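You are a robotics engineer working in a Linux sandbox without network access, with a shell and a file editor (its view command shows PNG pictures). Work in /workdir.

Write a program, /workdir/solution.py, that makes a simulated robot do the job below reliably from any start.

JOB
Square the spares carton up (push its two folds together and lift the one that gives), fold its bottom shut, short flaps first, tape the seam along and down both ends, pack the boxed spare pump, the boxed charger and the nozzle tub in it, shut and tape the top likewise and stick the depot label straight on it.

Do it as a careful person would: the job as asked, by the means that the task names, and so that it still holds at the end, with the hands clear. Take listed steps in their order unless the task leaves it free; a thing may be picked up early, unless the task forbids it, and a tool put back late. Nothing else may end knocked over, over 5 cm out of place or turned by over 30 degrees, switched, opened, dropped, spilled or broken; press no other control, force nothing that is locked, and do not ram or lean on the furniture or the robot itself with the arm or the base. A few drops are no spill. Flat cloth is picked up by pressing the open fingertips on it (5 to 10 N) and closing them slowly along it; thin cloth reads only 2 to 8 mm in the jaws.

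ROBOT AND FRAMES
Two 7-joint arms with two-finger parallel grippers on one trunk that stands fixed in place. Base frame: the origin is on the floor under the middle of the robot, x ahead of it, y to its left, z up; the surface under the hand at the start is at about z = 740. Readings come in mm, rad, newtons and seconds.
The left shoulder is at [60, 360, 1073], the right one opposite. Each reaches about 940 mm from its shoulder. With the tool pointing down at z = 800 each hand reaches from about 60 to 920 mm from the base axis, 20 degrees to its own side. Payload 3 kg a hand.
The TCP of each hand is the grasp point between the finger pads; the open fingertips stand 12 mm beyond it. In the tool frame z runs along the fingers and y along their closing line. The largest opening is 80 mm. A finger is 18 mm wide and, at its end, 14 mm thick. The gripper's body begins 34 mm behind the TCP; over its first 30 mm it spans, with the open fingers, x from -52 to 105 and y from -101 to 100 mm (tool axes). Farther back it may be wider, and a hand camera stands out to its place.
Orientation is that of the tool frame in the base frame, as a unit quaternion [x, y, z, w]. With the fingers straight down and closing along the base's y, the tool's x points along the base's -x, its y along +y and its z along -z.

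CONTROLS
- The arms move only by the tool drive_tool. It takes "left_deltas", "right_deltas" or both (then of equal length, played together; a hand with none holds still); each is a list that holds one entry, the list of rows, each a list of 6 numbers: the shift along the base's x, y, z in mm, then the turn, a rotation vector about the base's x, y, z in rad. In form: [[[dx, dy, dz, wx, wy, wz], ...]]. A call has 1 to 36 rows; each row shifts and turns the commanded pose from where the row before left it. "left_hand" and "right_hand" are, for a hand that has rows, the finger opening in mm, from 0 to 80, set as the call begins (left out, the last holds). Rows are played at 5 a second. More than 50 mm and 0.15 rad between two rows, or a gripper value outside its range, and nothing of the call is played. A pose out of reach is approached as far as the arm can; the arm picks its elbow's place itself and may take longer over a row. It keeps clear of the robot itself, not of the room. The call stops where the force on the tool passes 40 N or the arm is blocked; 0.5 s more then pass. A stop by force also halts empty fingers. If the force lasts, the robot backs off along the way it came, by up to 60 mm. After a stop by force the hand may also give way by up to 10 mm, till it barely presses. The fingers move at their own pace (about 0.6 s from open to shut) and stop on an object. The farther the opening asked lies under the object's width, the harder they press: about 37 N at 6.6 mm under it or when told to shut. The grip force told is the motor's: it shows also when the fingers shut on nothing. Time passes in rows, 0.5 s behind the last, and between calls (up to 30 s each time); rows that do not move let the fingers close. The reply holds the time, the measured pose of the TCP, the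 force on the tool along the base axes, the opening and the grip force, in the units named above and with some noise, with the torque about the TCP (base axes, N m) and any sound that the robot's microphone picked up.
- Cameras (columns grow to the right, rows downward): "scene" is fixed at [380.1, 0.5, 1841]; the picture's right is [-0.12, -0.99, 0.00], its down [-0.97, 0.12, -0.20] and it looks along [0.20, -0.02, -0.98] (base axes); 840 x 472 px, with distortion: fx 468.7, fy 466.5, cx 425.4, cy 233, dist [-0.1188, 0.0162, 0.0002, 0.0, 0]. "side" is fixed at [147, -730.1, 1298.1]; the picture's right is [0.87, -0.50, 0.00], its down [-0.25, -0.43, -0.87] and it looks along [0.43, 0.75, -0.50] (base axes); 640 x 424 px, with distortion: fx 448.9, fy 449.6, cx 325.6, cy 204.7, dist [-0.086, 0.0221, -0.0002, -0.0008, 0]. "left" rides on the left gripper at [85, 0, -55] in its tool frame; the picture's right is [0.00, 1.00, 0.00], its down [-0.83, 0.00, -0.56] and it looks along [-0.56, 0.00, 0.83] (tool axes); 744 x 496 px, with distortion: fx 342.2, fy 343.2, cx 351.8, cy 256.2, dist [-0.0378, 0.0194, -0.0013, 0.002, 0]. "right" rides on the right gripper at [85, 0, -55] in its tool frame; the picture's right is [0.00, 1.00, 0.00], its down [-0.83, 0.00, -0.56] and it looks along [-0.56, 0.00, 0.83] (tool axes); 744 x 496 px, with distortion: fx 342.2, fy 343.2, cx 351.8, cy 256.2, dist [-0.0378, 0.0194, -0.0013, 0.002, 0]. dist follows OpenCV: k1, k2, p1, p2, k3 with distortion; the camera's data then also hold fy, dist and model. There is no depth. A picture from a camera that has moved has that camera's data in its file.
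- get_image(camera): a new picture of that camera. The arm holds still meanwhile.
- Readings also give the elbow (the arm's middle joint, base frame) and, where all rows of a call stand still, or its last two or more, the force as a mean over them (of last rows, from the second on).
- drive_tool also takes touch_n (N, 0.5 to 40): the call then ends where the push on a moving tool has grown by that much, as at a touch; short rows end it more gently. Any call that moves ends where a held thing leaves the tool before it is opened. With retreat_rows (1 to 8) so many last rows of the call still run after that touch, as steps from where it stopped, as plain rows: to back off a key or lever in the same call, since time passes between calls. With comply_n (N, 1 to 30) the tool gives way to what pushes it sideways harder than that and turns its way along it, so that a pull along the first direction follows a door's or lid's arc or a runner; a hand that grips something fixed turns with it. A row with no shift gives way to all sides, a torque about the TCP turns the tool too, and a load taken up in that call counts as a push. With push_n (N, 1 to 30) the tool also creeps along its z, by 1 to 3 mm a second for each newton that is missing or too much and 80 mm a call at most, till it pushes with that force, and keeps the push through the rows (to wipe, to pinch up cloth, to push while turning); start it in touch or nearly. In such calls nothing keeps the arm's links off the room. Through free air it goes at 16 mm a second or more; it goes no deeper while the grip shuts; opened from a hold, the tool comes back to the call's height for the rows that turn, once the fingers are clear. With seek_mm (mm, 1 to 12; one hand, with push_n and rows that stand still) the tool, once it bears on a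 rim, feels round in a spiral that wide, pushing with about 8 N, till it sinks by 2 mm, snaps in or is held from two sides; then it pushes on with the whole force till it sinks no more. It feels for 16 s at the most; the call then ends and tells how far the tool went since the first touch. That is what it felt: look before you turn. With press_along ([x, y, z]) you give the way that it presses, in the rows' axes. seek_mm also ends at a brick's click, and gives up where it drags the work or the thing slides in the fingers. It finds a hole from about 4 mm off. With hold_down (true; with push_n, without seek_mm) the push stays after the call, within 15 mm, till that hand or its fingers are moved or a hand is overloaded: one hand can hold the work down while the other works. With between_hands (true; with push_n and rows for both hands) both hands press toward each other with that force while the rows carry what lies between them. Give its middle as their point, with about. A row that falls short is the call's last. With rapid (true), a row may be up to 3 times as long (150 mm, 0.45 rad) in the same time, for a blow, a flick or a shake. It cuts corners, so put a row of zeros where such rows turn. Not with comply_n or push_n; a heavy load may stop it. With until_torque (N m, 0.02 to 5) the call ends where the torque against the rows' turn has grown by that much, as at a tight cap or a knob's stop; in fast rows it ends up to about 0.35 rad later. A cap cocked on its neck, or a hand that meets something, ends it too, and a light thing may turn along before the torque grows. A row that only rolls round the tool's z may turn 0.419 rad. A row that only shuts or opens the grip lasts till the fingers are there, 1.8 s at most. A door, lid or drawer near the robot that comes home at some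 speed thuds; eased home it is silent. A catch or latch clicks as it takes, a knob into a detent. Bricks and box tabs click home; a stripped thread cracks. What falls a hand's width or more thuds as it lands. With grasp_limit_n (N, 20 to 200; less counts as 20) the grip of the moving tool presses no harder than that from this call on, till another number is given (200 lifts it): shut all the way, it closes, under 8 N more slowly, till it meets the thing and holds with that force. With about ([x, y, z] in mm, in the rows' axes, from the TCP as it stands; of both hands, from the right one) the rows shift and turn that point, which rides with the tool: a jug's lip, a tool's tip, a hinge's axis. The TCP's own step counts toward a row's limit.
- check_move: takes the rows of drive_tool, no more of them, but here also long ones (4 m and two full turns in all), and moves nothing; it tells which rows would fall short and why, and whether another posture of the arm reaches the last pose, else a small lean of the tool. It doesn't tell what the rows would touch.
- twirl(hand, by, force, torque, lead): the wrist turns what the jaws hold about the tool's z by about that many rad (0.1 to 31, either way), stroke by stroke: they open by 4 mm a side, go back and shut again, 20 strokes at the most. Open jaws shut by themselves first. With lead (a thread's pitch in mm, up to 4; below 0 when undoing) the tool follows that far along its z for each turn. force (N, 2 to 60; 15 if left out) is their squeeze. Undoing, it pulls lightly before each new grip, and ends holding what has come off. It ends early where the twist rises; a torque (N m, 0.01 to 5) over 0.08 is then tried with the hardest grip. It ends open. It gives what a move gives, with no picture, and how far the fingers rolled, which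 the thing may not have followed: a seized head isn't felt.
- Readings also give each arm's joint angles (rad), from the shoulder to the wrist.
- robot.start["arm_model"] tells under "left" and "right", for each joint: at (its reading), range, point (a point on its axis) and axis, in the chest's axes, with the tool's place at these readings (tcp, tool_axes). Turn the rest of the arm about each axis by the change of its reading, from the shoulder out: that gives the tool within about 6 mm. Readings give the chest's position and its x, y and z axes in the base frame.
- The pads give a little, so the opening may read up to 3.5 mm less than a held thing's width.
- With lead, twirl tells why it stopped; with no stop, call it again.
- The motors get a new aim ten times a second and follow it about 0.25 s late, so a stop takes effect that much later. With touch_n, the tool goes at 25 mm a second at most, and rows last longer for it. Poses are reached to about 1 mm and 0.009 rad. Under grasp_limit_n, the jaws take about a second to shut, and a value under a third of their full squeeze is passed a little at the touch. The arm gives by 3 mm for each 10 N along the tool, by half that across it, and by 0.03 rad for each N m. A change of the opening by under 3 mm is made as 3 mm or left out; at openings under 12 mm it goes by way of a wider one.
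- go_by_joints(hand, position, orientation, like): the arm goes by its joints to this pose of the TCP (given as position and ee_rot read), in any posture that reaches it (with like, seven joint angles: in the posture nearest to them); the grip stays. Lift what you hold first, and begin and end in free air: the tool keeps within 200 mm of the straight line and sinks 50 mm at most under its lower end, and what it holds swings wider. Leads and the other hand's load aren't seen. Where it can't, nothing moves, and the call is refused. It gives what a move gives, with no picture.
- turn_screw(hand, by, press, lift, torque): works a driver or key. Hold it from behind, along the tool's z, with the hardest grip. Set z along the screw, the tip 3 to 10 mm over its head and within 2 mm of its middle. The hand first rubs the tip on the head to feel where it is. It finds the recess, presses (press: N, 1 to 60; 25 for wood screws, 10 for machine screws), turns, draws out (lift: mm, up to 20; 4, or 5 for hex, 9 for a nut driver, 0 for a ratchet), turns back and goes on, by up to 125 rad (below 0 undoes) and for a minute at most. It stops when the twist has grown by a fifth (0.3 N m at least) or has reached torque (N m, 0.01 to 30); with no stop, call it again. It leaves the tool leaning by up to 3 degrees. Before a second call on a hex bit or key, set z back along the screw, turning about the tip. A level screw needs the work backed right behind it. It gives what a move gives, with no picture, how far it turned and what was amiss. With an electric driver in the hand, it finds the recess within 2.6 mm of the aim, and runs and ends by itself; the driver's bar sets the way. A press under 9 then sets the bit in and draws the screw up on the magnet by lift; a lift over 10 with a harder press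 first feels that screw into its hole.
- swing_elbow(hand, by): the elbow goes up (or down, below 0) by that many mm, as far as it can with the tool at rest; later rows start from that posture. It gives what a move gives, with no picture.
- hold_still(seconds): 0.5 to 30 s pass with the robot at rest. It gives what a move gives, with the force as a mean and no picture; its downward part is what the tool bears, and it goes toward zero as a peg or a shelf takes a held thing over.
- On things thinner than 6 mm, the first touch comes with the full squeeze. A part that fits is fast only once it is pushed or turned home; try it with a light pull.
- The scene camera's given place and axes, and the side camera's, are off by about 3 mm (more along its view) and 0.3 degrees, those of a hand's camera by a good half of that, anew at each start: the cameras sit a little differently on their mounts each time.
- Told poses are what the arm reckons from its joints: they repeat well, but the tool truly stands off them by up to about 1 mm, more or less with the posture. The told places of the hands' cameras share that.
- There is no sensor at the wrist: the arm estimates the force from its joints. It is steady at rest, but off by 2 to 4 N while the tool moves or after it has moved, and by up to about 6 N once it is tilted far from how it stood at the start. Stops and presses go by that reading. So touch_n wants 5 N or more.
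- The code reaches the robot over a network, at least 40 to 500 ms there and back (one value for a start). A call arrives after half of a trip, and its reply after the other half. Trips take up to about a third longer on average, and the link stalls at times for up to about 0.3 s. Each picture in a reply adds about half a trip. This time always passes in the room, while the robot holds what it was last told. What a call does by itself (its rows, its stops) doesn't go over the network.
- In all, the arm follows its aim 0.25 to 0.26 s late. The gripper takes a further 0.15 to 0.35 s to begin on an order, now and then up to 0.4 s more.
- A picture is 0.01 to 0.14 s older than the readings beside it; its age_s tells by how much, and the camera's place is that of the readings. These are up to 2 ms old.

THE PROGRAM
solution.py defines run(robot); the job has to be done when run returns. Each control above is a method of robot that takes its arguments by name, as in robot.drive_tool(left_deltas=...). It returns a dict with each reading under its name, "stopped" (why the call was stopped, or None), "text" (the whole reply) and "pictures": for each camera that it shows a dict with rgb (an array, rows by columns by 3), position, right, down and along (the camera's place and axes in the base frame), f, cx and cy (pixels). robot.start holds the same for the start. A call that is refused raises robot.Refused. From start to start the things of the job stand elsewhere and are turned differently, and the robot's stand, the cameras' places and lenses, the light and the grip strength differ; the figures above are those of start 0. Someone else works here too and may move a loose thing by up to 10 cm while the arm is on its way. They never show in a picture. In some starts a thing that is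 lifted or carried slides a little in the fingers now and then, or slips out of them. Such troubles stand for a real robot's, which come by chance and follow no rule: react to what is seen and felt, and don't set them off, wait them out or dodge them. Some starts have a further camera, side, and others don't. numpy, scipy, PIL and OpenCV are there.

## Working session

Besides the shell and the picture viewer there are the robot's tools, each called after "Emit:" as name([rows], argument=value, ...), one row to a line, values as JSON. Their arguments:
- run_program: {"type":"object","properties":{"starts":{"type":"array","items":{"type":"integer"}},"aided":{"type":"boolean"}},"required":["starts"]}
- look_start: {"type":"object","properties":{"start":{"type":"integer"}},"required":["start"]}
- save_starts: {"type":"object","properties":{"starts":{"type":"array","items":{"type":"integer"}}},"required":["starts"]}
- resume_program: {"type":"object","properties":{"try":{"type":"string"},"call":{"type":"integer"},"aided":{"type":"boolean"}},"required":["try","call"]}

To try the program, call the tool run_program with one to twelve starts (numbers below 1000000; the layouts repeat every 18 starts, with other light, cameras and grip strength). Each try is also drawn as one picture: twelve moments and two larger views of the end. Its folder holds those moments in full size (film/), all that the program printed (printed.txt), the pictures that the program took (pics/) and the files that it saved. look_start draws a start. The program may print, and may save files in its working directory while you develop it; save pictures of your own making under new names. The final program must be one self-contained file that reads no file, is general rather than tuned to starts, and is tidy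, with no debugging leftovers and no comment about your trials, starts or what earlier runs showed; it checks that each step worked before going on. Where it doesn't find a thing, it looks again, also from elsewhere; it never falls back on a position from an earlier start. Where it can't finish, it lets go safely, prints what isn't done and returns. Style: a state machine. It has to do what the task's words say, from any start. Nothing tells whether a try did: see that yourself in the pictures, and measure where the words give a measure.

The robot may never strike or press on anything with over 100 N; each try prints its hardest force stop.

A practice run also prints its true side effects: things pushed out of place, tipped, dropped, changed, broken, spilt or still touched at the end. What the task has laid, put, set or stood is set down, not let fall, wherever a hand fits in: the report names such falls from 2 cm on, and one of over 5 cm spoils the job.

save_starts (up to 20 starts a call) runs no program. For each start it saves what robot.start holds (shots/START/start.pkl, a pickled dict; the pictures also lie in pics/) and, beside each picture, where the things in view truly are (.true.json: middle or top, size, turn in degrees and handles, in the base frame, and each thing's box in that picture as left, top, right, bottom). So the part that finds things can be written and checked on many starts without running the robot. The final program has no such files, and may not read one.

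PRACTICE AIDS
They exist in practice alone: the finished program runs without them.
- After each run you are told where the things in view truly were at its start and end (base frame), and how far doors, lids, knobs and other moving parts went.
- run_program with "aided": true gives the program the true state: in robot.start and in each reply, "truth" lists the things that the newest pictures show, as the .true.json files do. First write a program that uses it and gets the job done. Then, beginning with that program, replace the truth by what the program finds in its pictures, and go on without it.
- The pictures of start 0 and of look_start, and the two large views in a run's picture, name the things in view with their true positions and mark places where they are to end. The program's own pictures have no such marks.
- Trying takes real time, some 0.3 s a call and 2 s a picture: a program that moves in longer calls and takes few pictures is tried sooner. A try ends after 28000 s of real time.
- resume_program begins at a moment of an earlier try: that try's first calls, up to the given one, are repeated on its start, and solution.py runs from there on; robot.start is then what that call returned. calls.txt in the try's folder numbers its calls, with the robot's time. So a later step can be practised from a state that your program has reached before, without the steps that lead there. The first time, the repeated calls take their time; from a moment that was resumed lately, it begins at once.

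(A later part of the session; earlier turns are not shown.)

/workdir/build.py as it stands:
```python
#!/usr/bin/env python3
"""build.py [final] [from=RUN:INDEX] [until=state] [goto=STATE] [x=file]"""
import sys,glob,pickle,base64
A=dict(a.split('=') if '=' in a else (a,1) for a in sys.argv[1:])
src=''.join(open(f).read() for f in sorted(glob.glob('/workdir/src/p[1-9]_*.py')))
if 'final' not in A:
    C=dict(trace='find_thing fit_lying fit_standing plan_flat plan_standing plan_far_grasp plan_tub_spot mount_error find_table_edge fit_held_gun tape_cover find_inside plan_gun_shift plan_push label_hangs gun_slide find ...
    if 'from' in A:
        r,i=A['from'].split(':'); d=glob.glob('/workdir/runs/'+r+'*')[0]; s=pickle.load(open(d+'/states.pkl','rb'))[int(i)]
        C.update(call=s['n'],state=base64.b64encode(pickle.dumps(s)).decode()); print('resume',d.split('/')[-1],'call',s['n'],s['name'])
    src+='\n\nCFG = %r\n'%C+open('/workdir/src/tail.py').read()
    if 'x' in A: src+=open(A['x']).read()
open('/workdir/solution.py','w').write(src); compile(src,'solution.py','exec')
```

```bash
cd /workdir && sed -n 441,873p src/p5_job.py
```

```text
        arms.move(left=off_short + [at_end("left", 150, 105, -90), on_near(0, 14)],
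                  left_hand=0, step=20)
        arms.move(left=[on_near(angle) for angle in range(0, 91, 9)], step=7)
        arms.move(right=[across_short(0, 15, 20)] * all_open
                  + [across_short(30, 10, 115), on_far(0, 18)], step=20)
        arms.move(right=[on_far(angle) for angle in range(0, 46, 9)], step=7)
        arms.move(left=[on_near(70), on_near(50), on_near(40, 25), at_end("left", 200, 150)], step=15)
        arms.move(right=[on_far(angle) for angle in (54, 63, 72, 80, 83, 86, 88, 90)], step=7)
        arms.move(right=[on_far(70), on_far(50), on_far(40, 25), on_far(40, 120)], step=15)
        self.flaps = TENTED_FLAPS
        self.sight_standing()
        if min(self.flaps[1:]) < 30:
            raise Trouble("a long flap is still open")
        self.finish()
        return State.PLACE

    # ---- taping

    def take_gun(self):
        arms = self.arms

        def hover(grasp):
            arms.travel("right", shifted(grasp.pose, UP * 300), POSTURE_OVER_GUN)
            arms.move(right=shifted(grasp.pose, UP * 120), right_hand=80)

        pose = self.approach("gun", lambda spot: Grasp("right", gun_grasp(spot)), hover).pose
        self.gun_home = self.things["gun"]
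        arms.move(right=shifted(pose, UP * 50), right_hand=50)
        arms.move(right=pose, step=12)
        arms.take("right", "gun")
        self.taken = "gun"
        arms.move(right=shifted(pose, UP * 20), step=5)
        arms.move(right=gun_route(self.gun_home, self.carton), step=20)
        return State.TAPE

    def roller(self, a, height, slant):
        return taping_pose(self.carton, a, self.rim + 3 + height, slant)

    def check_gun(self):
        if gun_slide(self.arms.look("right"), self.arms.pose("right")) > 14:
            raise Trouble("the gun has slid in the fingers")

    def tape(self):
        """Lay one strip: up the right end, along the seam and down the left end."""
        arms, spot, top = self.arms, self.carton, self.rim + 3
        tail = 56 if self.rim == TALL_RIM else 46
        self.check_gun()
        self.check_unmoved("left")
        holding = [top_pose("left", spot, a, top + height, 11, corner=9)
                   for a, height in ((-450, 250), (-250, 140), (-110, 110), (-95, 60), (-95, -8))]
        arms.travel("left", shifted(holding[1], UP * 30), (*POSTURE_DOWN[:6], -0.8))
        try:
            arms.move(left=holding[2:4], left_hand=80)
            arms.move(left=[shifted(holding[4], UP * up) for up in (24, 17, 12, 8, 4, 0)], step=12)
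            self.begin_strip(tail)
        finally:
            arms.move(left=holding[3::-1], step=25)
        arms.move(right=[self.roller(a, 7, slant) for a, slant in (
            (0, 160), (-60, 146), (-108, 130), (-112, 115))], step=10, swing=0.05)
        arms.call("swing_elbow", hand="right", by=400)
        with arms.carrying():
            arms.move(left=self.crossing()[1:5], step=25)
        try:
            arms.move(left=self.crossing()[5], step=5)
            self.end_strip(tail)
        finally:
            with suppress(Trouble):
                arms.move(right=self.roller(-195, -tail, 125), step=10)
            self.uncross()
        return State.RETURN_GUN

    def crossing(self):
        """The left hand's way over the gun, to hold the flaps down behind it."""
        return [crossed_pose(self.carton, a, b, self.rim + height, lean) for a, b, height, lean in (
            (-520, 0, 253, 8), (-400, 45, 253, 8), (-150, 60, 243, 8), (0, 20, 163, 8),
            (0, 0, 23, -8), (0, 0, -8, -8))]

    def uncross(self):
        if self.arms.distance("left", self.crossing()[0]) > 50:
            self.arms.move(left=self.crossing()[4::-1], step=25)

    def begin_strip(self, tail):
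        """Press the tape's end on the right wall and roll it up over the edge."""
        arms, roller = self.arms, self.roller
        arms.move(right=[roller(190, 20 - tail, 185), roller(160, -tail, 212)], step=20, swing=0.06)
        self.check_gun()
        arms.move(right=roller(142, -tail, 212), step=10)
        wall = self.press_roller(lambda a: roller(a, sag(a) - tail, 212), 142, -1)
        arms.move(right=roller(wall, -22, 212), step=4)
        arms.move(right=roller(wall, -6, 195), step=4, swing=0.04)
        arms.move(right=[roller(wall - 2, 2, 190), roller(wall - 8, 7, 185), roller(105, 7, 174)],
                  step=3, swing=0.04)
        arms.move(right=[roller(90, 7, 167), roller(65, 7, 167)], step=6, swing=0.04)

    def end_strip(self, tail):
        """Roll the tape down the left wall and tip the blade into it until it snaps."""
        arms, roller = self.arms, self.roller

        def roll(*path, **options):
            try:
                arms.move(right=list(path), **options)
            except Stopped:
                if "snap" not in arms.heard:
                    self.uncross()
                    arms.move(right=path[-1], **options)

        self.flaps, arms.heard = SHUT_FLAPS, ""
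        roll(roller(-128, 8, 115), roller(-142, 8, 115), roller(-144, -16, 118), step=5)
        wall = self.press_roller(lambda a: roller(a, -16, 118), -144, 1)
        roll(roller(wall, sag(wall) - tail - 2, 118), step=3)
        for slant in range(136, 149, 4):
            if "snap" not in arms.heard:
                roll(roller(wall - 2, sag(wall) - tail - 2, slant), swing=0.05)

    def press_roller(self, pose_at, a, way):
        """Advance the roller along the carton until it presses on the wall; gives where."""
        arms = self.arms
        arms.pause()
        rest, width = arms.force("right"), arms.width("right")
        for _ in range(18):
            a += 2.5 * way
            arms.move(right=[pose_at(a)] * 3)
            push = (rest - arms.force("right")) @ self.carton.u * way
            if push + 2.5 * (arms.width("right") - width) > 9:
                return a
        raise Trouble("the roller does not meet the carton")

    def return_gun(self):
        """Bring the gun back over the carton and lay it where it lay."""
        arms, pose = self.arms, gun_grasp(self.gun_home)
        if not self.holds("gun"):
            raise Dropped("the gun is no longer in the hand")
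        route = gun_route(self.gun_home, self.carton) + [
            self.roller(*stage) for stage in ((210, 50, 185), (110, 60, 178), (0, 70, 171),
                                              (-100, 80, 160), (-195, 40, 130))]
        nearest = np.argmin([arms.distance("right", stage) for stage in route])
        arms.move(right=route[nearest::-1] + [shifted(pose, UP * 30)], step=25)
        with suppress(Stopped):
            arms.move(right=pose, step=6)
        arms.grip("right", 50)
        arms.move(right=shifted(pose, UP * 300), right_hand=80)
        spot = find_thing("gun", [arms.look("right")], self.gun_home, 110)
        if spot is None or spot.roll or spot.distance(self.gun_home) > 30:
            raise Trouble("the gun has not come to lie in its place")
        self.taken = None
        return State.CHECK_TAPE

    def check_tape(self):
        views = self.sight_standing()
        if min(self.flaps[1:]) < 70 or tape_cover(views, self.carton, self.rim).min() < 0.3:
            raise Trouble("no strip runs along the seam and down both ends yet")
        self.finish()
        return State.PLACE

    # ---- a fallen gun

    def restore_gun(self):
        """Bring the fallen gun back to its place, the right side up."""
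        arms, home = self.arms, self.gun_home
        blocks = blocks_of(self.things, ["gun"]) + [standing_block(self.carton, self.rim + 40)]

        def goal_for(spot):
            twist = np.clip(wrap(home.yaw - spot.yaw), -100, 100)
            return replace(home, yaw=spot.yaw + twist, roll=spot.roll)

        for _ in range(6):
            grasp = self.approach("gun", lambda spot: plan_gun_shift(spot, goal_for(spot), blocks),
                                  lambda grasp: self.hover(grasp, 170))
            spot = self.things["gun"]
            if spot.roll % 180:
                self.topple_gun(downward(grasp.yaw))
                continue
            self.shift_gun(grasp.pose, goal_for(spot))
            if abs(wrap(self.things["gun"].yaw - home.yaw)) < 1:
                if spot.roll == 0:
                    self.things["gun"], self.taken = home, None
                    return State.CHECK_TAPE
                self.flip_gun()
        raise Trouble("the gun does not come to lie in its place")

    def topple_gun(self, axes):
        """Push the gun that stands on its edge over onto its side plate."""
        spot = self.things["gun"]
        way, top = np.sign(spot.roll), gun_parts(spot, GUN_ROLL)[0][:, 2].max() - TABLE
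        self.arms.move(right=[(spot.at(35, way * b, top + up), axes) for b, up in (
            (-62, 60), (-62, -10), (-5, 8), (35, 8), (0, 90))], right_hand=0, step=12)
        self.things["gun"] = spot.moved(0, way * 70)

    def shift_gun(self, pose, goal):
        arms, spot = self.arms, self.things["gun"]
        lift = 60 if self.carton.to_own(spot.at())[0] > HALF_LENGTH else self.rim + 110
        way = [carried(pose, spot, end) for end in (spot, replace(goal, yaw=spot.yaw), goal)]
        arms.move(right=[shifted(pose, UP * 50), pose], right_hand=60, step=15)
        with self.handling_gun():
            arms.move(right=[shifted(stage, UP * lift) for stage in way] + way[-1:], step=12)
        self.things["gun"] = goal
        arms.move(right=shifted(way[-1], UP * 250))

    def flip_gun(self):
        """Hang the gun up by its handle's end, twist it round and lay it down again."""
        arms, spot = self.arms, self.things["gun"]
        goal = Spot(self.edge + 135, spot.y, spot.yaw)
        rise = [(spot.at(150 * k * k - 135, 15.5, 26 + 294 * sin(90 * k)),
                 downward(spot.yaw + 180, 50 - 50 * k)) for k in np.linspace(0, 1, 7)]
        twist = [(rise[-1][0], downward(spot.yaw + yaw)) for yaw in (120, 60, 0)]
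        descent = [(goal.at(205 - 340 * sin(angle), -15.5, 28 + 282 * cos(angle)),
                    downward(spot.yaw, np.interp(angle, (40, 90), (-52, -25))))
                   for angle in range(10, 91, 10)]
        over = shifted(rise[0], UP * 60)
        arms.travel("right", shifted(over, UP * 170 + AHEAD * 60), POSTURE_FLIPPED)
        arms.move(right=[over, rise[0]], right_hand=70, step=15)
        with self.handling_gun():
            arms.move(right=rise + twist + descent, step=15)
        self.things["gun"] = goal
        arms.move(right=shifted(descent[-1], UP * 250))

    @contextmanager
    def handling_gun(self):
        """Hold the fallen gun for this block only; after a trouble it is laid back first."""
        self.arms.take("right", "gun")
        try:
            with self.arms.carrying():
                yield
        finally:
            self.arms.grip("right", 60)

    # ---- packing

    def turn_over(self):
        """Take the carton between the hands, turn it upright and set it down."""
        arms, spot = self.arms, self.carton
        goal = plan_standing(self.things, self.edge, LOW_RIM)
        arms.move_both([turning_clamp(spot, 270, roll, 70) for roll in range(0, -181, -15)],
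                       swing=0.1, left_hand=64, right_hand=64)
        arms.move_both([turning_clamp(spot, height, -180, gap) for height, gap in ((180, 18), (111, 12))],
                       step=25)
        arms.move(*turning_clamp(spot, 111, -180, -7.5), step=4)
        self.check_squeeze()
        with arms.carrying():
            arms.move(*turning_clamp(spot, 185, -180, -7.5), step=15)
            arms.move_both([turning_clamp(spot.toward(goal, k), 185, 180 * k - 180, -7.5)
                            for k in np.linspace(0, 1, 49)])
            arms.move(*turning_clamp(goal, 91, 0, -7.5), step=12)
        with suppress(Stopped):
            arms.move(*turning_clamp(goal, 77, 0, -7.5), step=3)
        self.carton, self.rim, self.flaps = goal, LOW_RIM, OPEN_FLAPS
        self.finish()
        arms.move(*turning_clamp(goal, 77, 0, 8), step=3)
        arms.move_both([turning_clamp(goal, 110, 0, 18), turning_clamp(goal, 250, 0, 90)], step=20)
        self.sight_standing()
        return State.PLACE

    def hover(self, grasp, height):
        """Bring the open hand over a thing, with the other one out of its way."""
        self.park(HANDS[grasp.hand == "left"])
        self.arms.travel(grasp.hand, shifted(grasp.pose, UP * (height + 100)),
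                         (*POSTURE_DOWN[:6], -np.radians(grasp.yaw) * SIDE[grasp.hand]))
        self.arms.move_one(grasp.hand, shifted(grasp.pose, UP * height), 76)

    def inside(self, a, height, lean=0):
        return inside_pose(self.carton, a, height, lean)

    def pack(self):
        """Lift the next item over the open flaps and stow it."""
        arms, name = self.arms, first(item for item in ITEMS if item in self.things)
        blocks = blocks_of(self.things, [name]) + [standing_block(self.carton, LOW_RIM + FLAP)]
        if name == "tub" and plan_grasp(name, self.things[name], blocks).gap < 4:
            return State.FETCH_TUB
        for _ in range(3):
            grasp = self.approach(name, lambda spot: plan_grasp(name, spot, blocks),
                                  lambda grasp: self.hover(grasp, 110))
            if leeway(blocks, grasp.hand, grasp.pose, 76) > 2:
                break
            self.push_free(name, grasp, blocks)
        else:
            raise Trouble(f"there is no room to take the {name}")
        hand = grasp.hand
        arms.move_one(hand, shifted(grasp.pose, UP * 30), step=15)
        arms.move_one(hand, grasp.pose, step=5, touch_n=12)
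        arms.take(hand, name, limit=20)
        self.taken = name
        start, end = Spot(*grasp.pose[0][:2], grasp.yaw), self.carton.moved(0, 17, 90)
        carry = [start.toward(end, k) for k in np.linspace(0, 1, 7)[1:]]
        with arms.carrying():
            arms.move_one(hand, (start.at(height=OVER_FLAPS), grasp.pose[1]), step=20)
            arms.move_one(hand, [(spot.at(height=OVER_FLAPS), downward(spot.yaw, 8)) for spot in carry])
            self.check_unmoved(hand)
            self.set_down(hand, name)
        return self.stow(hand, name)

    def push_free(self, name, grasp, blocks):
        start, end, goal = plan_push(name, self.things[name], grasp, blocks, self.edge)
        self.raise_hand(grasp.hand)
        if start.gap < 0:
            raise Trouble(f"there is no room to push the {name} free")
        self.hover(start, 110)
        self.arms.grip(grasp.hand, 0)
        self.arms.move_one(grasp.hand, [start.pose, end.pose], step=10)
        self.things[name] = goal
        self.arms.move_one(grasp.hand, shifted(end.pose, unit(start.pose[0] - end.pose[0]) * 10))
        self.raise_hand(grasp.hand)

    def set_down(self, hand, name):
        side, tip, offset = STOWAGE[name]
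        _, width, height = BOXES[name]
        floor = height - 1.5 + width / 2 * sin(tip)
        self.arms.move_one(hand, self.inside(0, floor + 25), step=15)
        self.arms.move_one(hand, self.inside(side * offset, floor + 12, side * tip), step=6, swing=0.05)
        self.arms.move_one(hand, self.inside(side * offset, floor + 1, side * tip), step=3)

    def stow(self, hand, name):
        """Let go of an item in the carton and push it to its end, to leave room for the next."""
        arms, inside = self.arms, self.inside
        side, tip, offset = STOWAGE[name]
        _, width, height = BOXES[name]
        arms.grip(hand, width + 14)
        arms.move_one(hand, inside(side * (offset - 6), height + 32, side * tip), step=8)
        if side:
            arms.move_one(hand, inside(-24 * side, height + 32, -10 * side), 0, step=8, swing=0.05)
            arms.move_one(hand, [inside(-24 * side, height, -10 * side),
                                 inside(10 * side, height - 4)], step=5, swing=0.04)
            for opening in (30, 55, 78):
                arms.move_one(hand, arms.aim[hand], opening)
        arms.move_one(hand, [inside(0, 80), inside(0, OVER_FLAPS)], 76, step=18)
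        if find_inside(arms.look(hand), name, self.carton) is None:
            raise Trouble(f"the {name} is not seen in the carton")
        return self.packed(name)

    def packed(self, name):
        del self.things[name]
        self.taken = None
        self.finish()
        self.sight_standing()
        return State.PLACE

    def repack(self):
        """Look for a lost item in the carton first; if it is there, stow it properly."""
        arms, inside, name = self.arms, self.inside, self.taken

        def hover():
            self.park("left")
            arms.travel("right", inside(0, OVER_FLAPS + 30), POSTURE_DOWN)

        hover()
        spot = find_inside(arms.look("right"), name, self.carton) or self.search(name)
        a, b, _ = self.carton.to_own(spot.at())
        if abs(a) > HALF_LENGTH or abs(b) > HALF_WIDTH:
            self.taken = None
            self.sight_standing()
            return State.PLACE
        if abs(a) > 48:
            return self.packed(name)
        hover()
        height, a = BOXES[name][2], np.clip(a, -24, 24)
        lean = np.interp(a, (-24, -14, 14, 24), (-10, 0, 0, 10))
        arms.move(right=[inside(0, height + 45), inside(a, height + 25, lean)], right_hand=80, step=15)
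        arms.move(right=inside(a, height + abs(lean) / 2, lean), step=4)
        arms.take("right", name, limit=20)
        self.set_down("right", name)
        return self.stow("right", name)

    # ---- labelling

    def take_label(self):
        """Pinch the end of the label that stands out of the feeder and peel it off."""
        arms = self.arms

        def hover(_):
            spot = self.things["label"]
            poses = [(spot.at(-10 - 2.5 * k, 0, 170), downward(spot.yaw, 10 - k)) for k in range(0, 31, 5)]
            pose = first(pose for pose in poses if spare_reach("left", pose) > 20) or poses[-1]
            arms.travel("left", shifted(pose, UP * 100 - AHEAD * 60), POSTURE_DOWN)
            arms.move(left=pose, left_hand=80)

        self.approach("label", lambda spot: Grasp("left", label_pinch(spot)), hover)
        spot = self.things["label"]
        arms.move(left=[label_pinch(spot, 50, 140), label_pinch(spot, 36, 40)], left_hand=50)
        arms.move(left=[label_pinch(spot, 36), label_pinch(spot)], step=8)
        arms.grip("left", 14)
        arms.grip("left", 0)
        arms.move(left=label_pinch(spot, 15, 60), step=5)
        arms.move(left=label_pinch(spot, 15, 190), step=15)
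        arms.held["left"] = "label"
        return State.STICK_LABEL

    def dabbing(self, a, height):
        return top_pose("right", self.carton, a, self.rim + 3 + height, 25, LABEL_OFFSET, corner=9)

    def stick_label(self):
        """Lay the label on the far flap, free end first, and hold it down while letting go."""
        arms, spot, top = self.arms, self.carton, self.rim + 3

        def laying(a, height, dip):
            return pinch_pose(spot, a, top + height, dip, LABEL_OFFSET)

        self.check_unmoved("right")
        arms.move(left=[laying(-7, 170, 40), laying(-7, 110, 40)], step=25)
        if not label_hangs(arms.look("right"), spot.moved(-7, LABEL_OFFSET), top + 110):
            arms.held.clear()
            raise Dropped("the label does not hang from the fingers")
        arms.travel("right", self.dabbing(220, 200), POSTURE_DABBING)
        self.taken = "label"
        arms.move(left=[laying(63 - 111 * cos(slope), 111 * sin(slope), 40) for slope in (51, 40, 30)]
                  + [laying(-41, 35, 45), laying(-44, 28, 48)], step=5, swing=0.04)
        arms.move(right=[self.dabbing(120, 120), self.dabbing(42, 20)], right_hand=30)
        arms.move(right=self.dabbing(42, -5), step=4)
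        arms.grip("left", 10)
        arms.move(left=[laying(-54, 29, 50), laying(-80, 35, 52)], step=4)
        arms.move(left=laying(-250, 150, 52))
        return State.PRESS_LABEL

    def press_label(self):
        """Dab the label down from end to end and see that it sits straight."""
        arms, dabbing = self.arms, self.dabbing
        if arms.distance("right", dabbing(42, 0)) > 50:
            arms.travel("right", dabbing(120, 150), POSTURE_DABBING)
        arms.move(right=[dabbing(a, height) for a in (42, 20, 0, -25, -48)
                         for height in (10, -5, -5, 10)], right_hand=30, step=6)
        arms.move(right=dabbing(120, 150))
        label = find_stuck_label(self.sight_standing(), self.carton, self.rim + 3)
        if label is None or abs(wrap(label.yaw - self.carton.yaw, 180)) > 8:
            raise Trouble("the label is not seen straight on the carton")
        self.finish()
        return State.DONE


def run(robot):
    job, state = Job(robot), State.SURVEY
    while state is not State.DONE:
        try:
            state = getattr(job, state.name.lower())()
        except Trouble as trouble:
            state = job.after_trouble(state, trouble)
```

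```bash
cd /workdir && cat src/p1_geom.py src/p3_arms.py
```

```text
"""Square up, tape, pack, close and label the spares carton with two arms.

Lengths are in mm and angles in degrees; heights count from the table top.
A pose is a pair (position, rotation matrix) of a tool in the base frame.
"""
from collections import Counter
from contextlib import contextmanager, suppress
from dataclasses import dataclass, replace
from enum import Enum, auto
from itertools import product

import cv2
import numpy as np
from scipy.optimize import minimize
from scipy.spatial.transform import Rotation

# ---------------------------------------------------------------- geometry

TABLE = 740.0
AHEAD, LEFTWARD, UP = np.eye(3)
HANDS = ("left", "right")
SIDE = {"left": -1, "right": 1}


def vec(*values):
    return np.array(values, float)


def norm(v):
    return float(np.linalg.norm(v))


def unit(v):
    return np.asarray(v, float) / norm(v)


def cos(angle):
    return np.cos(np.radians(angle))


def sin(angle):
    return np.sin(np.radians(angle))


def wrap(angle, period=360):
    return (angle + period / 2) % period - period / 2


def turn(axis, angle):
    return Rotation.from_rotvec(unit(axis) * np.radians(angle)).as_matrix()


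def frame(z, x):
    """Tool axes with the fingers along z and the camera's side toward x."""
    z = unit(z)
    x = unit(x - z * (x @ z))
    return np.column_stack([x, np.cross(z, x), z])


def downward(yaw=0, pitch=0):
    """Fingers down, the camera behind the heading; a pitch over 0 lifts the camera."""
    return turn(UP, yaw) @ turn(LEFTWARD, pitch) @ frame(-UP, -AHEAD)


def pose_with(point, axes, tool_point):
    """The pose with these axes that brings a point of the tool to a point of the room."""
    return point - axes @ vec(*tool_point), axes


def shifted(pose, shift):
    return pose[0] + shift, pose[1]


def way_between(start, end):
    """Shift and rotation vector from one pose to another."""
    return np.r_[end[0] - start[0], Rotation.from_matrix(end[1] @ start[1].T).as_rotvec()]


def cuboid(xs, ys, zs):
    return np.array(list(product(xs, ys, zs)), float)


def drum(x, y, radius, zs):
    return np.array([(x + radius * cos(a), y + radius * sin(a), z)
                     for a in range(0, 360, 15) for z in zs])


@dataclass(frozen=True)
class Spot:
    """A place on the table with a heading u, and v to its left; a fallen thing is rolled about u."""
    x: float
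    y: float
    yaw: float = 0.0
    roll: int = 0

    @property
    def u(self):
        return vec(cos(self.yaw), sin(self.yaw), 0)

    @property
    def v(self):
        return vec(-sin(self.yaw), cos(self.yaw), 0)

    @property
    def axes(self):
        return np.column_stack([self.u, self.v, UP])

    def at(self, a=0.0, b=0.0, height=0.0):
        return vec(self.x, self.y, TABLE + height) + self.u * a + self.v * b

    def moved(self, a=0.0, b=0.0, yaw=0.0):
        return Spot(*self.at(a, b)[:2], self.yaw + yaw)

    def toward(self, other, share):
        return Spot(self.x + (other.x - self.x) * share, self.y + (other.y - self.y) * share,
                    self.yaw + (other.yaw - self.yaw) * share)

    def distance(self, other):
        return norm(self.at() - other.at())

    def to_room(self, points):
        return self.at() + points @ self.axes.T

    def to_own(self, points):
        return (points - self.at()) @ self.axes


def carried(pose, start, end):
    """Where a pose comes to if it moves along with a thing from one spot to another."""
    return end.to_room(start.to_own(pose[0])), turn(UP, end.yaw - start.yaw) @ pose[1]


# ---------------------------------------------------------------- the things

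HALF_LENGTH, HALF_WIDTH, WALL, FLAP = 123.5, 88.5, 101.0, 85.0
BOXES = {"pump": (110, 52, 46), "charger": (92, 48, 38), "tub": (49, 49, 38),
         "label": (114, 76, 75)}
ITEMS = ("pump", "charger", "tub")
GRIP_WIDTHS = {"pump": 52, "charger": 48, "tub": 47, "gun": 22, "label": 0}

GUN_RESTS = {0: (29, 0), 180: (26, 0), 90: (47, 8), -90: (52, 21)}  # roll: height, slope
GUN_HANDLE = cuboid((-153, -25), (-26, -5), (-14, 15))
GUN_HUB = drum(35, 10, 37, (25,))
GUN_ROLL = drum(35, 10, 55, (-24, 24))
GUN_PLATE = vec((-41, 25, -28), (65, 31, -28), (161, -44, -28), (149, -57, -28), (-41, -31, -28))
GUN_ROLLER = vec(141, -50.5, 0)
GUN_GRIP = vec(-44, -15.5, -3), downward(pitch=-17)


def lying_panels(spot, shear):
    """The four sides of the carton lying on the wall whose middle is the spot."""
    a, rise = 172 * cos(shear), 7 + 168 * sin(shear)
    half = 119.5 + 4 * sin(shear)
    folds = [(-half, 1), (half, 1), (half + a, rise), (a - half, rise)]
    return [spot.to_room(np.array([(a, b, z) for a, z in (folds[i - 1], folds[i])
                                   for b in (-135, 135)])) for i in range(4)]


def standing_panels(spot, rim, short=0.0, near=0.0, far=0.0, skew=0.0):
    """Body and upper flaps of the standing carton; a flap's angle is 0 open and 90 shut."""
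    a, b = HALF_LENGTH, HALF_WIDTH
    parts = [cuboid((-a, a), (-b, b), (0, rim))]
    for s, long in ((-1, near), (1, far)):
        parts.append(np.array([(x, s * (b - r * sin(long)), rim + r * cos(long))
                               for x in (4 - a, a - 4) for r in (0, FLAP)]))
        parts.append(np.array([(s * (a - r * sin(short)), y, rim - 4 + r * cos(short))
                               for y in (6 - b, b - 6) for r in (0, FLAP)]))
    shear = np.array([[1, 0, 0], [sin(skew), 1, 0], [0, 0, 1]])
    return [spot.to_room(part @ shear) for part in parts]


def gun_frame(spot):
    """Origin and axes of the tape gun that rests on the table."""
    height, slope = GUN_RESTS[spot.roll]
    return spot.at(height=height), spot.axes @ turn(LEFTWARD, -slope) @ turn(AHEAD, spot.roll)


def gun_parts(spot, *parts):
    origin, axes = gun_frame(spot)
    return [origin + part @ axes.T for part in parts]


def in_hand(pose, part, slide=0):
    """A part of the gun that a hand at this pose holds."""
    return pose[0] + (part - GUN_GRIP[0] + AHEAD * slide) @ GUN_GRIP[1] @ pose[1].T


# ---------------------------------------------------------------- the robot's shape

SHOULDER = {"left": vec(60, 360, 1073), "right": vec(60, -360, 1073)}
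UPPER_ARM, FOREARM, REACH = 327.0, 393.0, 708.0
HAND_BALLS = np.array(
    [(0, y, -51, 17) for y in range(-84, 85, 21)] + [(0, y, -76, 24) for y in range(-77, 78, 22)]
    + [(0, 0, z, 47) for z in (-130, -160, -195, -240)]
    + [(0, 70, -115, 25), (-38, 0, -58, 17), (-38, 0, -68, 17), (90, 0, -63, 21), (60, 0, -85, 12)],
    float)


def arm_joints(hand, pose):
    """Wrist and elbow of an arm at this pose, reckoned with the elbow up."""
    shoulder, z = SHOULDER[hand], pose[1][:, 2]
    wrist = flange = pose[0] - 207 * z
    for _ in range(3):
        span = min(norm(wrist - shoulder), UPPER_ARM + FOREARM - 1)
        along = unit(wrist - shoulder)
        foot = (UPPER_ARM ** 2 - FOREARM ** 2 + span ** 2) / (2 * span)
        lift = np.sqrt(max(UPPER_ARM ** 2 - foot ** 2, 0))
        elbow = shoulder + along * foot + frame(along, UP)[:, 0] * lift
        wrist = flange + 88 * frame(z, (elbow + shoulder) / 2 - flange)[:, 0]
    return wrist, elbow


def spare_reach(hand, pose):
    return REACH - norm(arm_joints(hand, pose)[0] - SHOULDER[hand])


def forearm_distance(poses):
    left, right = (np.linspace(*arm_joints(hand, pose), 9) for hand, pose in zip(HANDS, poses))
    return np.linalg.norm(left[:, None] - right, axis=2).min()


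def arm_balls(hand, pose, opening):
    """Balls (x, y, z, radius) that fill fingers, hand and forearm; the arms are mirror images."""
    fingers = [(0, s * (opening / 2 + out), z, 9)
               for s in (-1, 1) for out, z in ((7, 3), (10, -12), (25, -28))]
    balls = np.vstack([HAND_BALLS, fingers]) * (1, -SIDE[hand], 1, 1)
    balls[:, :3] = pose[0] + balls[:, :3] @ pose[1].T
    wrist, elbow = arm_joints(hand, pose)
    back = unit(elbow - wrist)
    aside = SIDE[hand] * unit(np.cross(pose[1][:, 2], wrist - pose[0]))
    forearm = [(*(wrist + aside * a + back * b), r) for a, b, r in (
        (0, 0, 50), (80, 0, 52), (90, 80, 30), (52, 180, 42), (0, 220, 60), (0, 300, 60))]
    return np.vstack([balls, forearm])


# ---------------------------------------------------------------- moving

class Trouble(Exception):
    """A step did not go as it should."""


class Stopped(Trouble):
    """A move was refused, stopped or fell short."""


class Dropped(Trouble):
    """A thing slipped out of the fingers."""


class Arms:
    """Drives the hands to absolute poses and keeps the latest readings."""

    def __init__(self, robot):
        self.robot = robot
        self.reply = robot.start
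        self.heard = ""
        self.flaws = {}
        self.held = {}
        self.trail = []
        self.aim = {}
        self.settle(*HANDS)

    def pose(self, hand):
        return (vec(*self.reply[hand + "_position"]),
                Rotation.from_quat(self.reply[hand + "_ee_rot"]).as_matrix())

    def force(self, hand):
        return vec(*self.reply[hand + "_contact_force"])

    def width(self, hand):
        return self.reply[hand + "_gripper_width"]

    def free(self):
        return [hand for hand in HANDS if hand not in self.held]

    def distance(self, hand, pose):
        """How far a hand is from a pose; a radian counts as 100 mm."""
        return norm(way_between(self.pose(hand), pose) * (1, 1, 1, 100, 100, 100))

    def settle(self, *hands):
        """Take the measured poses for the commanded ones."""
        self.aim.update({hand: self.pose(hand) for hand in hands})

    def call(self, control, **arguments):
        try:
            self.reply = getattr(self.robot, control)(**arguments)
        except self.robot.Refused as refusal:
            raise Stopped(f"{control} was refused: {refusal}") from refusal
        self.heard += "".join(line for line in self.reply["text"].splitlines() if "heard" in line)
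        stop = self.reply["stopped"]
        if stop:
            self.settle(*HANDS)
        for hand, name in list(self.held.items()):
            if self.width(hand) < GRIP_WIDTHS[name] / 2 - 1 or "left the tool" in str(stop):
                del self.held[hand]
                raise Dropped(f"the {name} slipped out of the {hand} hand")
        if stop:
            raise Stopped(stop)

    def move(self, left=None, right=None, step=35, swing=0.08, **options):
        """Take the hands together to a pose, or through lists of poses."""
        paths = {hand: path if isinstance(path, list) else [path]
                 for hand, path in zip(HANDS, (left, right)) if path is not None}
        self.play(paths, step, swing, **options)
        for hand, path in paths.items():
            for _ in range(2):
                if self.lags(hand) and self.distance(hand, path[-1]) < 60:
                    self.settle(hand)
                    self.play({hand: path[-1:] * 4}, 4, 0.03)
            if self.lags(hand):
                self.settle(hand)
                raise Stopped(f"the {hand} hand fell short by {self.distance(hand, path[-1]):.0f} mm")

    def lags(self, hand):
        miss = way_between(self.pose(hand), self.aim[hand])
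        return norm(miss[:3]) > 7 + 0.6 * norm(self.force(hand)) or norm(miss[3:]) > 0.17

    def play(self, paths, step, swing, **options):
        rows = {hand: [] for hand in paths}
        for index in range(max(map(len, paths.values()))):
            legs = {hand: way_between(self.aim[hand], path[min(index, len(path) - 1)])
                    for hand, path in paths.items()}
            count = 1 + int(max(max(norm(leg[:3]) / step, norm(leg[3:]) / swing)
                                for leg in legs.values()))
            for _ in range(count):
                for hand, leg in legs.items():
                    row, (place, axes) = leg / count, self.aim[hand]
                    rows[hand].append(row.tolist())
                    self.aim[hand] = place + row[:3], Rotation.from_rotvec(row[3:]).as_matrix() @ axes
                self.trail.append(dict(self.aim))
        for begin in range(0, max(map(len, rows.values())), 36):
            self.call("drive_tool", **options,
                      **{hand + "_deltas": [rows[hand][begin:begin + 36]] for hand in paths})

    @contextmanager
    def carrying(self):
        """After a trouble in this block, what is still held goes back the way it came."""
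        self.trail = [dict(self.aim)]
        try:
            yield
        except Dropped:
            raise
        except Trouble:
            reached = np.argmin([sum(self.distance(hand, aims[hand]) for hand in HANDS)
                                 for aims in self.trail])
            self.move_both([(aims["left"], aims["right"]) for aims in self.trail[reached::-1]],
                           step=45, swing=0.12)
            raise

    def move_both(self, pairs, **options):
        self.move(*map(list, zip(*pairs)), **options)

    def move_one(self, hand, path, opening=None, **options):
        if opening is not None:
            options[hand + "_hand"] = float(opening)
        self.move(**{hand: path}, **options)

    def grip(self, hand, opening, limit=200):
        """Set the fingers and give the opening that they come to."""
        self.held.pop(hand, None)
        self.move_one(hand, self.aim[hand], opening, grasp_limit_n=limit)
        self.pause()
        return self.width(hand)

    def open_free(self):
        self.move(**{hand: self.aim[hand] for hand in self.free()},
                  **{hand + "_hand": 80 for hand in self.free()})

    def take(self, hand, name, limit=200):
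        """Shut the fingers on a thing."""
        if abs(self.grip(hand, 0, limit) / GRIP_WIDTHS[name] - 1) > 0.25:
            raise Trouble(f"the fingers missed the {name}")
        self.held[hand] = name

    def pause(self):
        self.call("hold_still", seconds=0.5)

    def travel(self, hand, pose, posture):
        """Go by the joints, through free air, to a pose in the posture nearest to this one."""
        self.call("go_by_joints", hand=hand, position=pose[0].tolist(), like=list(posture),
                  orientation=Rotation.from_matrix(pose[1]).as_quat().tolist())
        self.aim[hand] = pose

    def look(self, hand):
        """A view from a hand's camera, with its fingers, its load and the other arm blanked out."""
        picture = self.robot.get_image(camera=hand)["pictures"][hand]
        place, axes = self.pose(hand)
        if hand not in self.flaws:
            self.flaws[hand] = [measure(View(picture), (place, axes), self.width(hand))
                                for measure in (mount_error, colour_cast)]
        shift, cast = self.flaws[hand]
        view = View(picture, axes @ shift, cast)
        for s in (-1, 1):
            tip, knee, root = (cuboid((-x, x), s * (self.width(hand) / 2 + vec(*ys)), (z,))
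                               for x, ys, z in ((11, (-1, 16), 13), (11, (-1, 24), -12),
                                                (16, (8, 50), -40)))
            view.hide([place + np.vstack(part) @ axes.T for part in ((tip, knee), (knee, root))])
        if self.held.get(hand) in ITEMS:
            length, width, height = BOXES[self.held[hand]]
            load = cuboid(vec(-1, 1) * (length / 2 + 16), vec(-1, 1) * width / 2, (-14, height))
            view.hide([place + load @ axes.T])
        other = HANDS[hand == "left"]
        if self.held.get(other) == "gun":
            view.hide([in_hand(self.pose(other), np.vstack([GUN_ROLL, GUN_PLATE]))])
        cube = cuboid(*[(-1, 1)] * 3)
        view.hide([ball[:3] + ball[3] * cube
                   for ball in arm_balls(other, self.pose(other), self.width(other))])
        return view
```

```bash
cd /workdir && ./build.py final && python3 mock.py 4 && wc solution.py && python3 -m pyflakes solution.py 2>&1 | head; tail -15 solution.py; grep -n "truth\|open(" solution.py
```

```text
['299:0', '452:7', '402:12x', '405:4']
 2002 10398 89450 solution.py
python3.13: No module named pyflakes
        arms.move(right=dabbing(120, 150))
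        label = find_stuck_label(self.sight_standing(), self.carton, self.rim + 3)
        if label is None or abs(wrap(label.yaw - self.carton.yaw, 180)) > 8:
            raise Trouble("the label is not seen straight on the carton")
        self.finish()
        return State.DONE


def run(robot):
    job, state = Job(robot), State.SURVEY
    while state is not State.DONE:
        try:
            state = getattr(job, state.name.lower())()
        except Trouble as trouble:
            state = job.after_trouble(state, trouble)
```

```bash
cd /workdir && cat src/p4_plan.py
```

```text
# ---------------------------------------------------------------- poses of the hands

POSTURE_DOWN = (0.1, 0.0, 0.0, 2.1, 0.0, 1.0, 0.1)
POSTURE_FLIPPED = (0.2, 0.6, 0.0, 1.2, 0.0, 0.8, -3.0)
POSTURE_AT_END = {"left": (-0.16, 0.2, 0.45, 2.24, 1.6, 1.1, 0.6),
                  "right": (-0.02, 0.2, -0.13, 2.3, 1.35, 1.45, 0.5)}
POSTURE_DABBING = (-0.9, 0.36, 0.9, 2.0, 0.1, 1.2, -1.7)
POSTURE_OVER_GUN = (-1.75, 0.6, 1.5, 2.05, -0.65, 0.9, 0.0)

TALL_RIM, LOW_RIM = FLAP + WALL, WALL + 1
OVER_FLAPS = 247


def survey_pose(x, y, height=480):
    return pose_with(vec(x, y, TABLE + height), downward(pitch=25), (85, 0, -55))


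def top_pose(hand, spot, a, height, lean=0, b=0, corner=0):
    """Fingertips down at a point, the camera outward; a lean over 0 tips the hand outward."""
    out = SIDE[hand] * spot.u
    return pose_with(spot.at(a, b, height), frame(-UP * cos(lean) - out * sin(lean), out),
                     (corner, 0, 12))


def fold_poses(spot, gap, height, lift=0):
    """The hands at the two folds of the flat carton."""
    return (top_pose("left", spot, -121 - gap, height, corner=-9),
            top_pose("right", spot, 292 + gap, height + 1 + lift, lean=-12, corner=-9))


def backstop_pose(spot, shear, gap=0, height=2):
    """The left hand behind the left fold, giving room to the wall that rises there."""
    wall = -120 + (52 * cos(shear) - 3.5) / sin(shear)
    return top_pose("left", spot, min(-129, wall - 52) - gap, height)


def straddle_pose(spot, shear, out=0, up=0):
    """The right hand with its open fingers on both walls of the rising fold."""
    axes = frame(-UP * cos(15) - spot.u * sin(15), -spot.v)
    return pose_with(spot.at(117 + 170 * cos(shear) + out, 0, 170 * sin(shear) - 13.7 + up),
                     axes, (0, -40, 12))


def end_pose(hand, spot, out, height, b=0, lean=17):
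    """Fingers pointing at the carton from this hand's end, the lower edge of their tips given."""
    s = SIDE[hand]
    return pose_with(spot.at(s * out, b, height),
                     frame(-s * spot.u * cos(lean) - UP * sin(lean), UP), (-9, 0, 12))


def clamp_poses(spot, height, roll, half, lean):
    """Both hands' fingertips half a span from a point, rolled about the line between them."""
    side, edge = UP * cos(roll) + spot.v * sin(roll), 9 * np.sign(lean)
    return tuple(pose_with(spot.at(s * half, 0, height) + side * edge,
                           frame(-s * spot.u * cos(lean) - side * sin(lean), side), (edge, 0, 12))
                 for s in (-1, 1))


def sheared_clamp(spot, shear, gap, rise=0):
    """Both hands at the end walls of the lying carton."""
    slope = cos(shear) / sin(shear)
    return clamp_poses(spot.moved(131 * cos(shear) + 6.5 * slope, -4), 3 + 131 * sin(shear) + rise,
                       -45, 120 + 3.5 / sin(shear) + 25.5 * slope + gap, 14)


def stood_clamp(spot, gap, rise=0):
    """The same hold once the carton stands bottom up."""
    return clamp_poses(spot.moved(0, 45.5), 139.5 + rise, 45, HALF_LENGTH + gap, 14)


def turning_clamp(spot, height, roll, gap):
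    return clamp_poses(spot, height, roll, HALF_LENGTH + gap, 14 * cos(roll))


def gun_grasp(spot):
    return gun_parts(spot, GUN_GRIP[0])[0], spot.axes @ GUN_GRIP[1]


def gun_axes(spot, slant):
    """The gun on edge over the seam: level at a slant of 90 and nose down at 180."""
    return np.column_stack([UP * cos(slant) + spot.u * sin(slant),
                            UP * sin(slant) - spot.u * cos(slant), -spot.v])


def taping_pose(spot, a, height, slant, grip=GUN_GRIP):
    """The right hand's pose that has the middle of the gun's roller at this point."""
    axes = gun_axes(spot, slant)
    return spot.at(a, 0, height) + axes @ (grip[0] - GUN_ROLLER), axes @ grip[1]


def gun_route(home, carton):
    """From over the gun's place to the carton's right end, the way round that the wrist allows."""
    return [shifted(gun_grasp(home), UP * 60), shifted(gun_grasp(replace(home, yaw=60)), UP * 115),
            taping_pose(carton.moved(260, 60, -55), 0, 80, 185), taping_pose(carton, 210, 82, 185)]


def inside_pose(carton, a, height, lean=0):
    """A hand in or over the open carton, which has room for it only this way round."""
    return carton.at(a, 17, height), turn(carton.v, -lean) @ downward(carton.yaw + 90, 8)


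def crossed_pose(spot, a, b, height, lean=8):
    """The left hand reaching over the gun, turned so that its camera clears the roll."""
    return top_pose("left", spot.moved(a, b, 40), 0, height, lean, corner=9 * np.sign(lean))


def pinch_pose(spot, a, height, dip, b=0):
    """Fingers dipping along the spot's heading, one above the other."""
    return spot.at(a, b, height), frame(spot.u * cos(dip) - UP * sin(dip), spot.v)


def label_pinch(spot, back=0, up=0):
    """The left hand at the end of the label that stands out of the feeder."""
    length, _, height = BOXES["label"]
    return pinch_pose(spot, 6 - length / 2 - back, height + 9 + up, 40)


# ---------------------------------------------------------------- finding room

@dataclass(frozen=True)
class Block:
    """An upright block on the table, grown sideways by a radius."""
    spot: Spot
    half_length: float
    half_width: float
    height: float
    radius: float = 0.0

    def gap(self, balls):
        own = self.spot.to_own(balls[:, :3])
        beyond = abs(own[:, :2]) - (self.half_length, self.half_width)
        aside = (np.linalg.norm(np.maximum(beyond, 0), axis=1)
                 + np.minimum(beyond.max(axis=1), 0) - self.radius)
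        above = own[:, 2] - self.height
        outside = np.hypot(np.maximum(aside, 0), np.maximum(above, 0))
        return float((outside + np.minimum(np.maximum(aside, above), 0) - balls[:, 3]).min())

    def foot(self):
        """Balls along the block's foot line."""
        ring = [(a, b) for t in np.linspace(-1, 1, 9) for s in (-1, 1) for a, b in ((t, s), (s, t))]
        return np.array([(*self.spot.at(a * self.half_length, b * self.half_width), self.radius)
                         for a, b in ring])


def blocks_of(things, without=()):
    blocks = []
    for name, spot in things.items():
        if name in without:
            continue
        if name == "gun":
            side, height = cos(spot.roll), 2 * GUN_RESTS[spot.roll][0]
            blocks += [Block(spot.moved(-89, -15.5 * side), 65, 11, 45),
                       Block(spot.moved(35, 10 * side), 0, 0, height, 55),
                       Block(spot.moved(105, -32 * side, -27 * side), 42, 0, height - 3, 16)]
        elif name == "board":
            blocks.append(Block(spot.moved(85), 50, 350, 110))
        elif name == "tub":
            blocks.append(Block(spot, 0, 0, BOXES[name][2], BOXES[name][0] / 2))
        else:
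            length, width, height = BOXES[name]
            blocks.append(Block(spot, length / 2, width / 2, height))
        if name == "label":
            blocks.append(Block(spot.moved(26), 59, 60, 76))
    return blocks


def flat_block(spot):
    return Block(spot.moved(85), 206, 136, 14)


def standing_block(spot, height):
    return Block(spot, HALF_LENGTH, HALF_WIDTH, height)


def leeway(blocks, hand, pose, opening):
    """The lesser of an arm's gap to the blocks and its spare reach."""
    balls = arm_balls(hand, pose, opening)
    return min([block.gap(balls) for block in blocks] + [spare_reach(hand, pose)])


def pair_leeways(blocks, pairs, opening):
    return [leeway(blocks, hand, pose, opening) for pair in pairs for hand, pose in zip(HANDS, pair)]


def crowding(gaps, wanted=15):
    """A cost that grows as gaps shrink under the wanted size."""
    return float((np.maximum(wanted - np.array(gaps), 0) ** 2).sum())


def feet_of(blocks):
    return np.vstack([block.foot() for block in blocks])


def spots_around(x, y, yaw, xs, ys):
    return [Spot(x + dx, y + dy, yaw) for dx in xs for dy in ys]


def work_x(edge):
    return max(edge + 112, 535)


def plan_flat(things, edge, start):
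    """A path for the flat carton to a spot square to the robot, with room at both folds."""
    blocks = blocks_of(things)
    feet = feet_of(blocks)

    def flat_gap(spot):
        return replace(flat_block(spot), height=500).gap(feet)

    def goal_cost(spot):
        pairs = [fold_poses(spot, 12, 2), sheared_clamp(spot, 55, 20), sheared_clamp(spot, 90, 0),
                 (backstop_pose(spot, 90, 5), straddle_pose(spot, 10, 15, 6))]
        return (crowding(pair_leeways(blocks, pairs, 50) + [flat_gap(spot) - 10])
                + 0.3 * abs(spot.x - work_x(edge) - 10) + 0.1 * abs(spot.y + 110))

    goal = min(spots_around(edge, -110, -90, range(100, 201, 20), range(-140, 141, 10)), key=goal_cost)

    def path(via):
        return [a.toward(b, k / 8) for a, b in ((start, via), (via, goal)) for k in range(1, 9)]

    def path_cost(via):
        return (crowding([flat_gap(spot) for spot in path(via)])
                + 0.1 * (start.distance(via) + via.distance(goal)))

    vias = [Spot(x, (start.y + goal.y) / 2 + dy, start.toward(goal, share).yaw)
            for x in np.arange(edge + 90, max(start.x, goal.x) + 1, 15)
            for dy in range(-60, 61, 15) for share in (0.5, 0.25, 0.75, 0, 1)]
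    return path(min(vias, key=path_cost))


def wrist_play(spot, rim):
    """Degrees left to the right wrist's stop where the tape begins; a carton askew gives more."""
    return 4 + 0.63 * (spot.yaw + 90) - 0.075 * (spot.y + 130) - 0.13 * (TALL_RIM - rim)


def plan_standing(things, edge, rim, here=None):
    """Where the carton is to stand, with room for the next work on it.

    It stays here if that will do, or if the hands have no room to take hold of it.
    """
    blocks = blocks_of(things)
    if here and min(pair_leeways(blocks, [turning_clamp(here, rim - 26, 0, 5)], 64)) < 0:
        return here
    feet = feet_of(blocks)
    packing, leftmost = rim == LOW_RIM and "tub" in things, 90
    if packing:
        errands = [plan_grasp(name, things[name], blocks_of(things, ITEMS[:k + 1]))
                   for k, name in enumerate(ITEMS) if name in things]
        if here and len(errands) == 1 and errands[0].gap < 4:
            far = plan_far_grasp(things["tub"], blocks_of(things, ITEMS))
            errands = [replace(far, pose=shifted(far.pose, -AHEAD * back)) for back in (0, 60, 120)]
            leftmost = 270
    else:
        errands = [Grasp("right", gun_grasp(things["gun"]))]
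        if rim == LOW_RIM:
            errands.append(Grasp("left", label_pinch(things["label"], 36)))
    busy = np.vstack([arm_balls(errand.hand, errand.pose, 76) for errand in errands])

    def cost(spot):
        pairs = [turning_clamp(spot, rim - 26, 0, gap) for gap in (-7, 18)]
        if rim == TALL_RIM:
            pairs = [hold for gap in (-7, 18) for hold in (
                stood_clamp(spot, gap), turning_clamp(spot, 111, -180, gap))]
        carton = standing_block(spot, TALL_RIM if packing else rim + 40)
        gaps = [carton.gap(feet) - 15, carton.gap(busy) - 10, carton.foot()[:, 0].min() - edge + 5]
        if packing:
            gaps += [spare_reach(errand.hand, inside_pose(spot, 0, OVER_FLAPS)) - 5 for errand in errands]
        else:
            pairs += [(crossed_pose(spot, 0, *place), taping_pose(spot, -140, rim - 58, 118))
                      for place in ((20, rim + 163), (0, rim - 8, -8))]
            gaps += [3 * wrist_play(spot, rim) - 18, forearm_distance(pairs[-1]) - 125]
        return (crowding(gaps + pair_leeways(blocks, pairs, 60))
                + 0.5 * abs(spot.x - work_x(edge)) + 0.2 * abs(spot.y + 170))

    best = min((spot for yaw in (-68, -80, -90) for spot in spots_around(
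        edge, -170, yaw, range(110, 190, 15), range(-90, leftmost + 1, 15))), key=cost)
    return here if here and cost(here) < cost(best) + 80 else best


@dataclass(frozen=True)
class Grasp:
    """A way to take a thing, with the room that the arm has there and the hand's heading."""
    hand: str
    pose: tuple
    gap: float = 0.0
    yaw: float = 0.0


def plan_grasp(name, spot, blocks):
    """The best way to take an item from above, so that it can be lifted into the carton."""
    ways = []
    yaws, alongs, rolls = (((spot.yaw, spot.yaw + 180), (0, 8, 16, -6), (0, -12, 12))
                           if name != "tub" else (range(0, 360, 20), (0,), (0,)))
    for hand, yaw, along, roll in product(HANDS, yaws, alongs, rolls):
        easy = 60 * SIDE[hand]
        heading = replace(spot, yaw=wrap(yaw - easy) + easy)
        if abs(heading.yaw - easy) < 135:
            pose = (heading.at(along, 0, BOXES[name][2] - 6),
                    turn(heading.u, roll) @ downward(heading.yaw, 8))
            gap = min(leeway(blocks, hand, pose, 76), spare_reach(hand, shifted(pose, UP * 210)) + 10)
            cost = (crowding([gap], 20) + 0.05 * abs(heading.yaw) + 2 * abs(along) + 8 * abs(roll)
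                    + 30 * (SIDE[hand] * (spot.y + 60) > 0))
            ways.append((cost, Grasp(hand, pose, gap, heading.yaw)))
    return min(ways, key=lambda way: way[0])[1]


def plan_push(name, spot, grasp, blocks, edge):
    """Poses from and to which shut fingers push a hemmed-in item free, and where it ends."""
    length, width, height = BOXES[name]
    ways = []
    for slew, far in product((0, 90, 180, 270), (40, 65, 90, 120)):
        way = replace(spot, yaw=grasp.yaw + slew)
        goal = replace(way.moved(far), yaw=spot.yaw)
        feet = feet_of(blocks_of({name: goal}))
        gaps = [plan_grasp(name, goal, blocks).gap - 5, goal.x - edge - 40]
        gaps += [block.gap(feet) for block in blocks]
        back = (width if slew % 180 else length) / 2 + 12
        for yaw in grasp.yaw + vec(-180, -90, 0, 90, 180):
            if abs(yaw - 60 * SIDE[grasp.hand]) < 135:
                poses = [(way.at(a - back, 0, height - 6), downward(yaw)) for a in (-16, far / 2, far)]
                room = min(leeway(blocks, grasp.hand, pose, 0) for pose in poses)
                ways.append((crowding(gaps + [room] * 3) + far / 5 + abs(yaw - grasp.yaw) / 5,
                             [Grasp(grasp.hand, pose, room, yaw) for pose in poses[::2]] + [goal]))
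    return min(ways, key=lambda way: way[0])[1]


def plan_gun_shift(spot, goal, blocks):
    """The best way to take the fallen gun from above, so that it can be carried to the goal."""
    ways = []
    easy = 45 - (goal.yaw - spot.yaw) / 2
    for flip, pitch, along in product((0, 180), (0, -17, 17, -35, 35), (-56, -85)):
        yaw = wrap(spot.yaw + flip - easy) + easy
        pose = spot.at(along, -15.5 * cos(spot.roll), 26), downward(yaw, pitch)
        gap = min(leeway(blocks, "right", end, 60) for end in (pose, carried(pose, spot, goal)))
        cost = crowding([gap], 20) + crowding([-abs(yaw - easy)], -80) + abs(pitch) / 2 - along
        ways.append((cost, Grasp("right", pose, gap, yaw)))
    return min(ways, key=lambda way: way[0])[1]


def plan_far_grasp(spot, blocks):
    """The best way to take the tub with the arm stretched out."""
    ways = []
    for hand, tilt, slew, roll, short in product(HANDS, (20, 32, 45), (0, -10, 10, -25, 25),
                                                 (0, -12, 12), (0, 6, 11)):
        out = turn(UP, slew) @ unit((spot.at() - SHOULDER[hand]) * (1, 1, 0))
        pose = (spot.at(height=28) - out * short,
                turn(out, roll) @ frame(out * sin(tilt) - UP * cos(tilt), out))
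        gaps = [leeway(blocks, hand, pose, 72), spare_reach(hand, pose)]
        ways.append((crowding(gaps) + 0.2 * (tilt + abs(slew)) + 2 * abs(roll) + 2 * short,
                     Grasp(hand, pose, gaps[0])))
    return min(ways, key=lambda way: way[0])[1]


def plan_tub_spot(tub, blocks, avoid):
    """The free spot nearest to the tub from which it can be packed with ease."""
    spots = [Spot(tub.x + dx, tub.y + dy) for dx in range(-300, 1, 25) for dy in range(-400, 301, 25)]
    for spot in sorted(spots, key=tub.distance):
        way = np.array([(*tub.toward(spot, k / 10).at(height=40), 25) for k in range(2, 11)])
        foot = np.array([(*spot.at(), 25)])
        if (min(block.gap(foot) for block in blocks + avoid) > 25
                and min(block.gap(way) for block in blocks) > 5
                and plan_grasp("tub", spot, blocks).gap > 20):
            return spot
    return None
```

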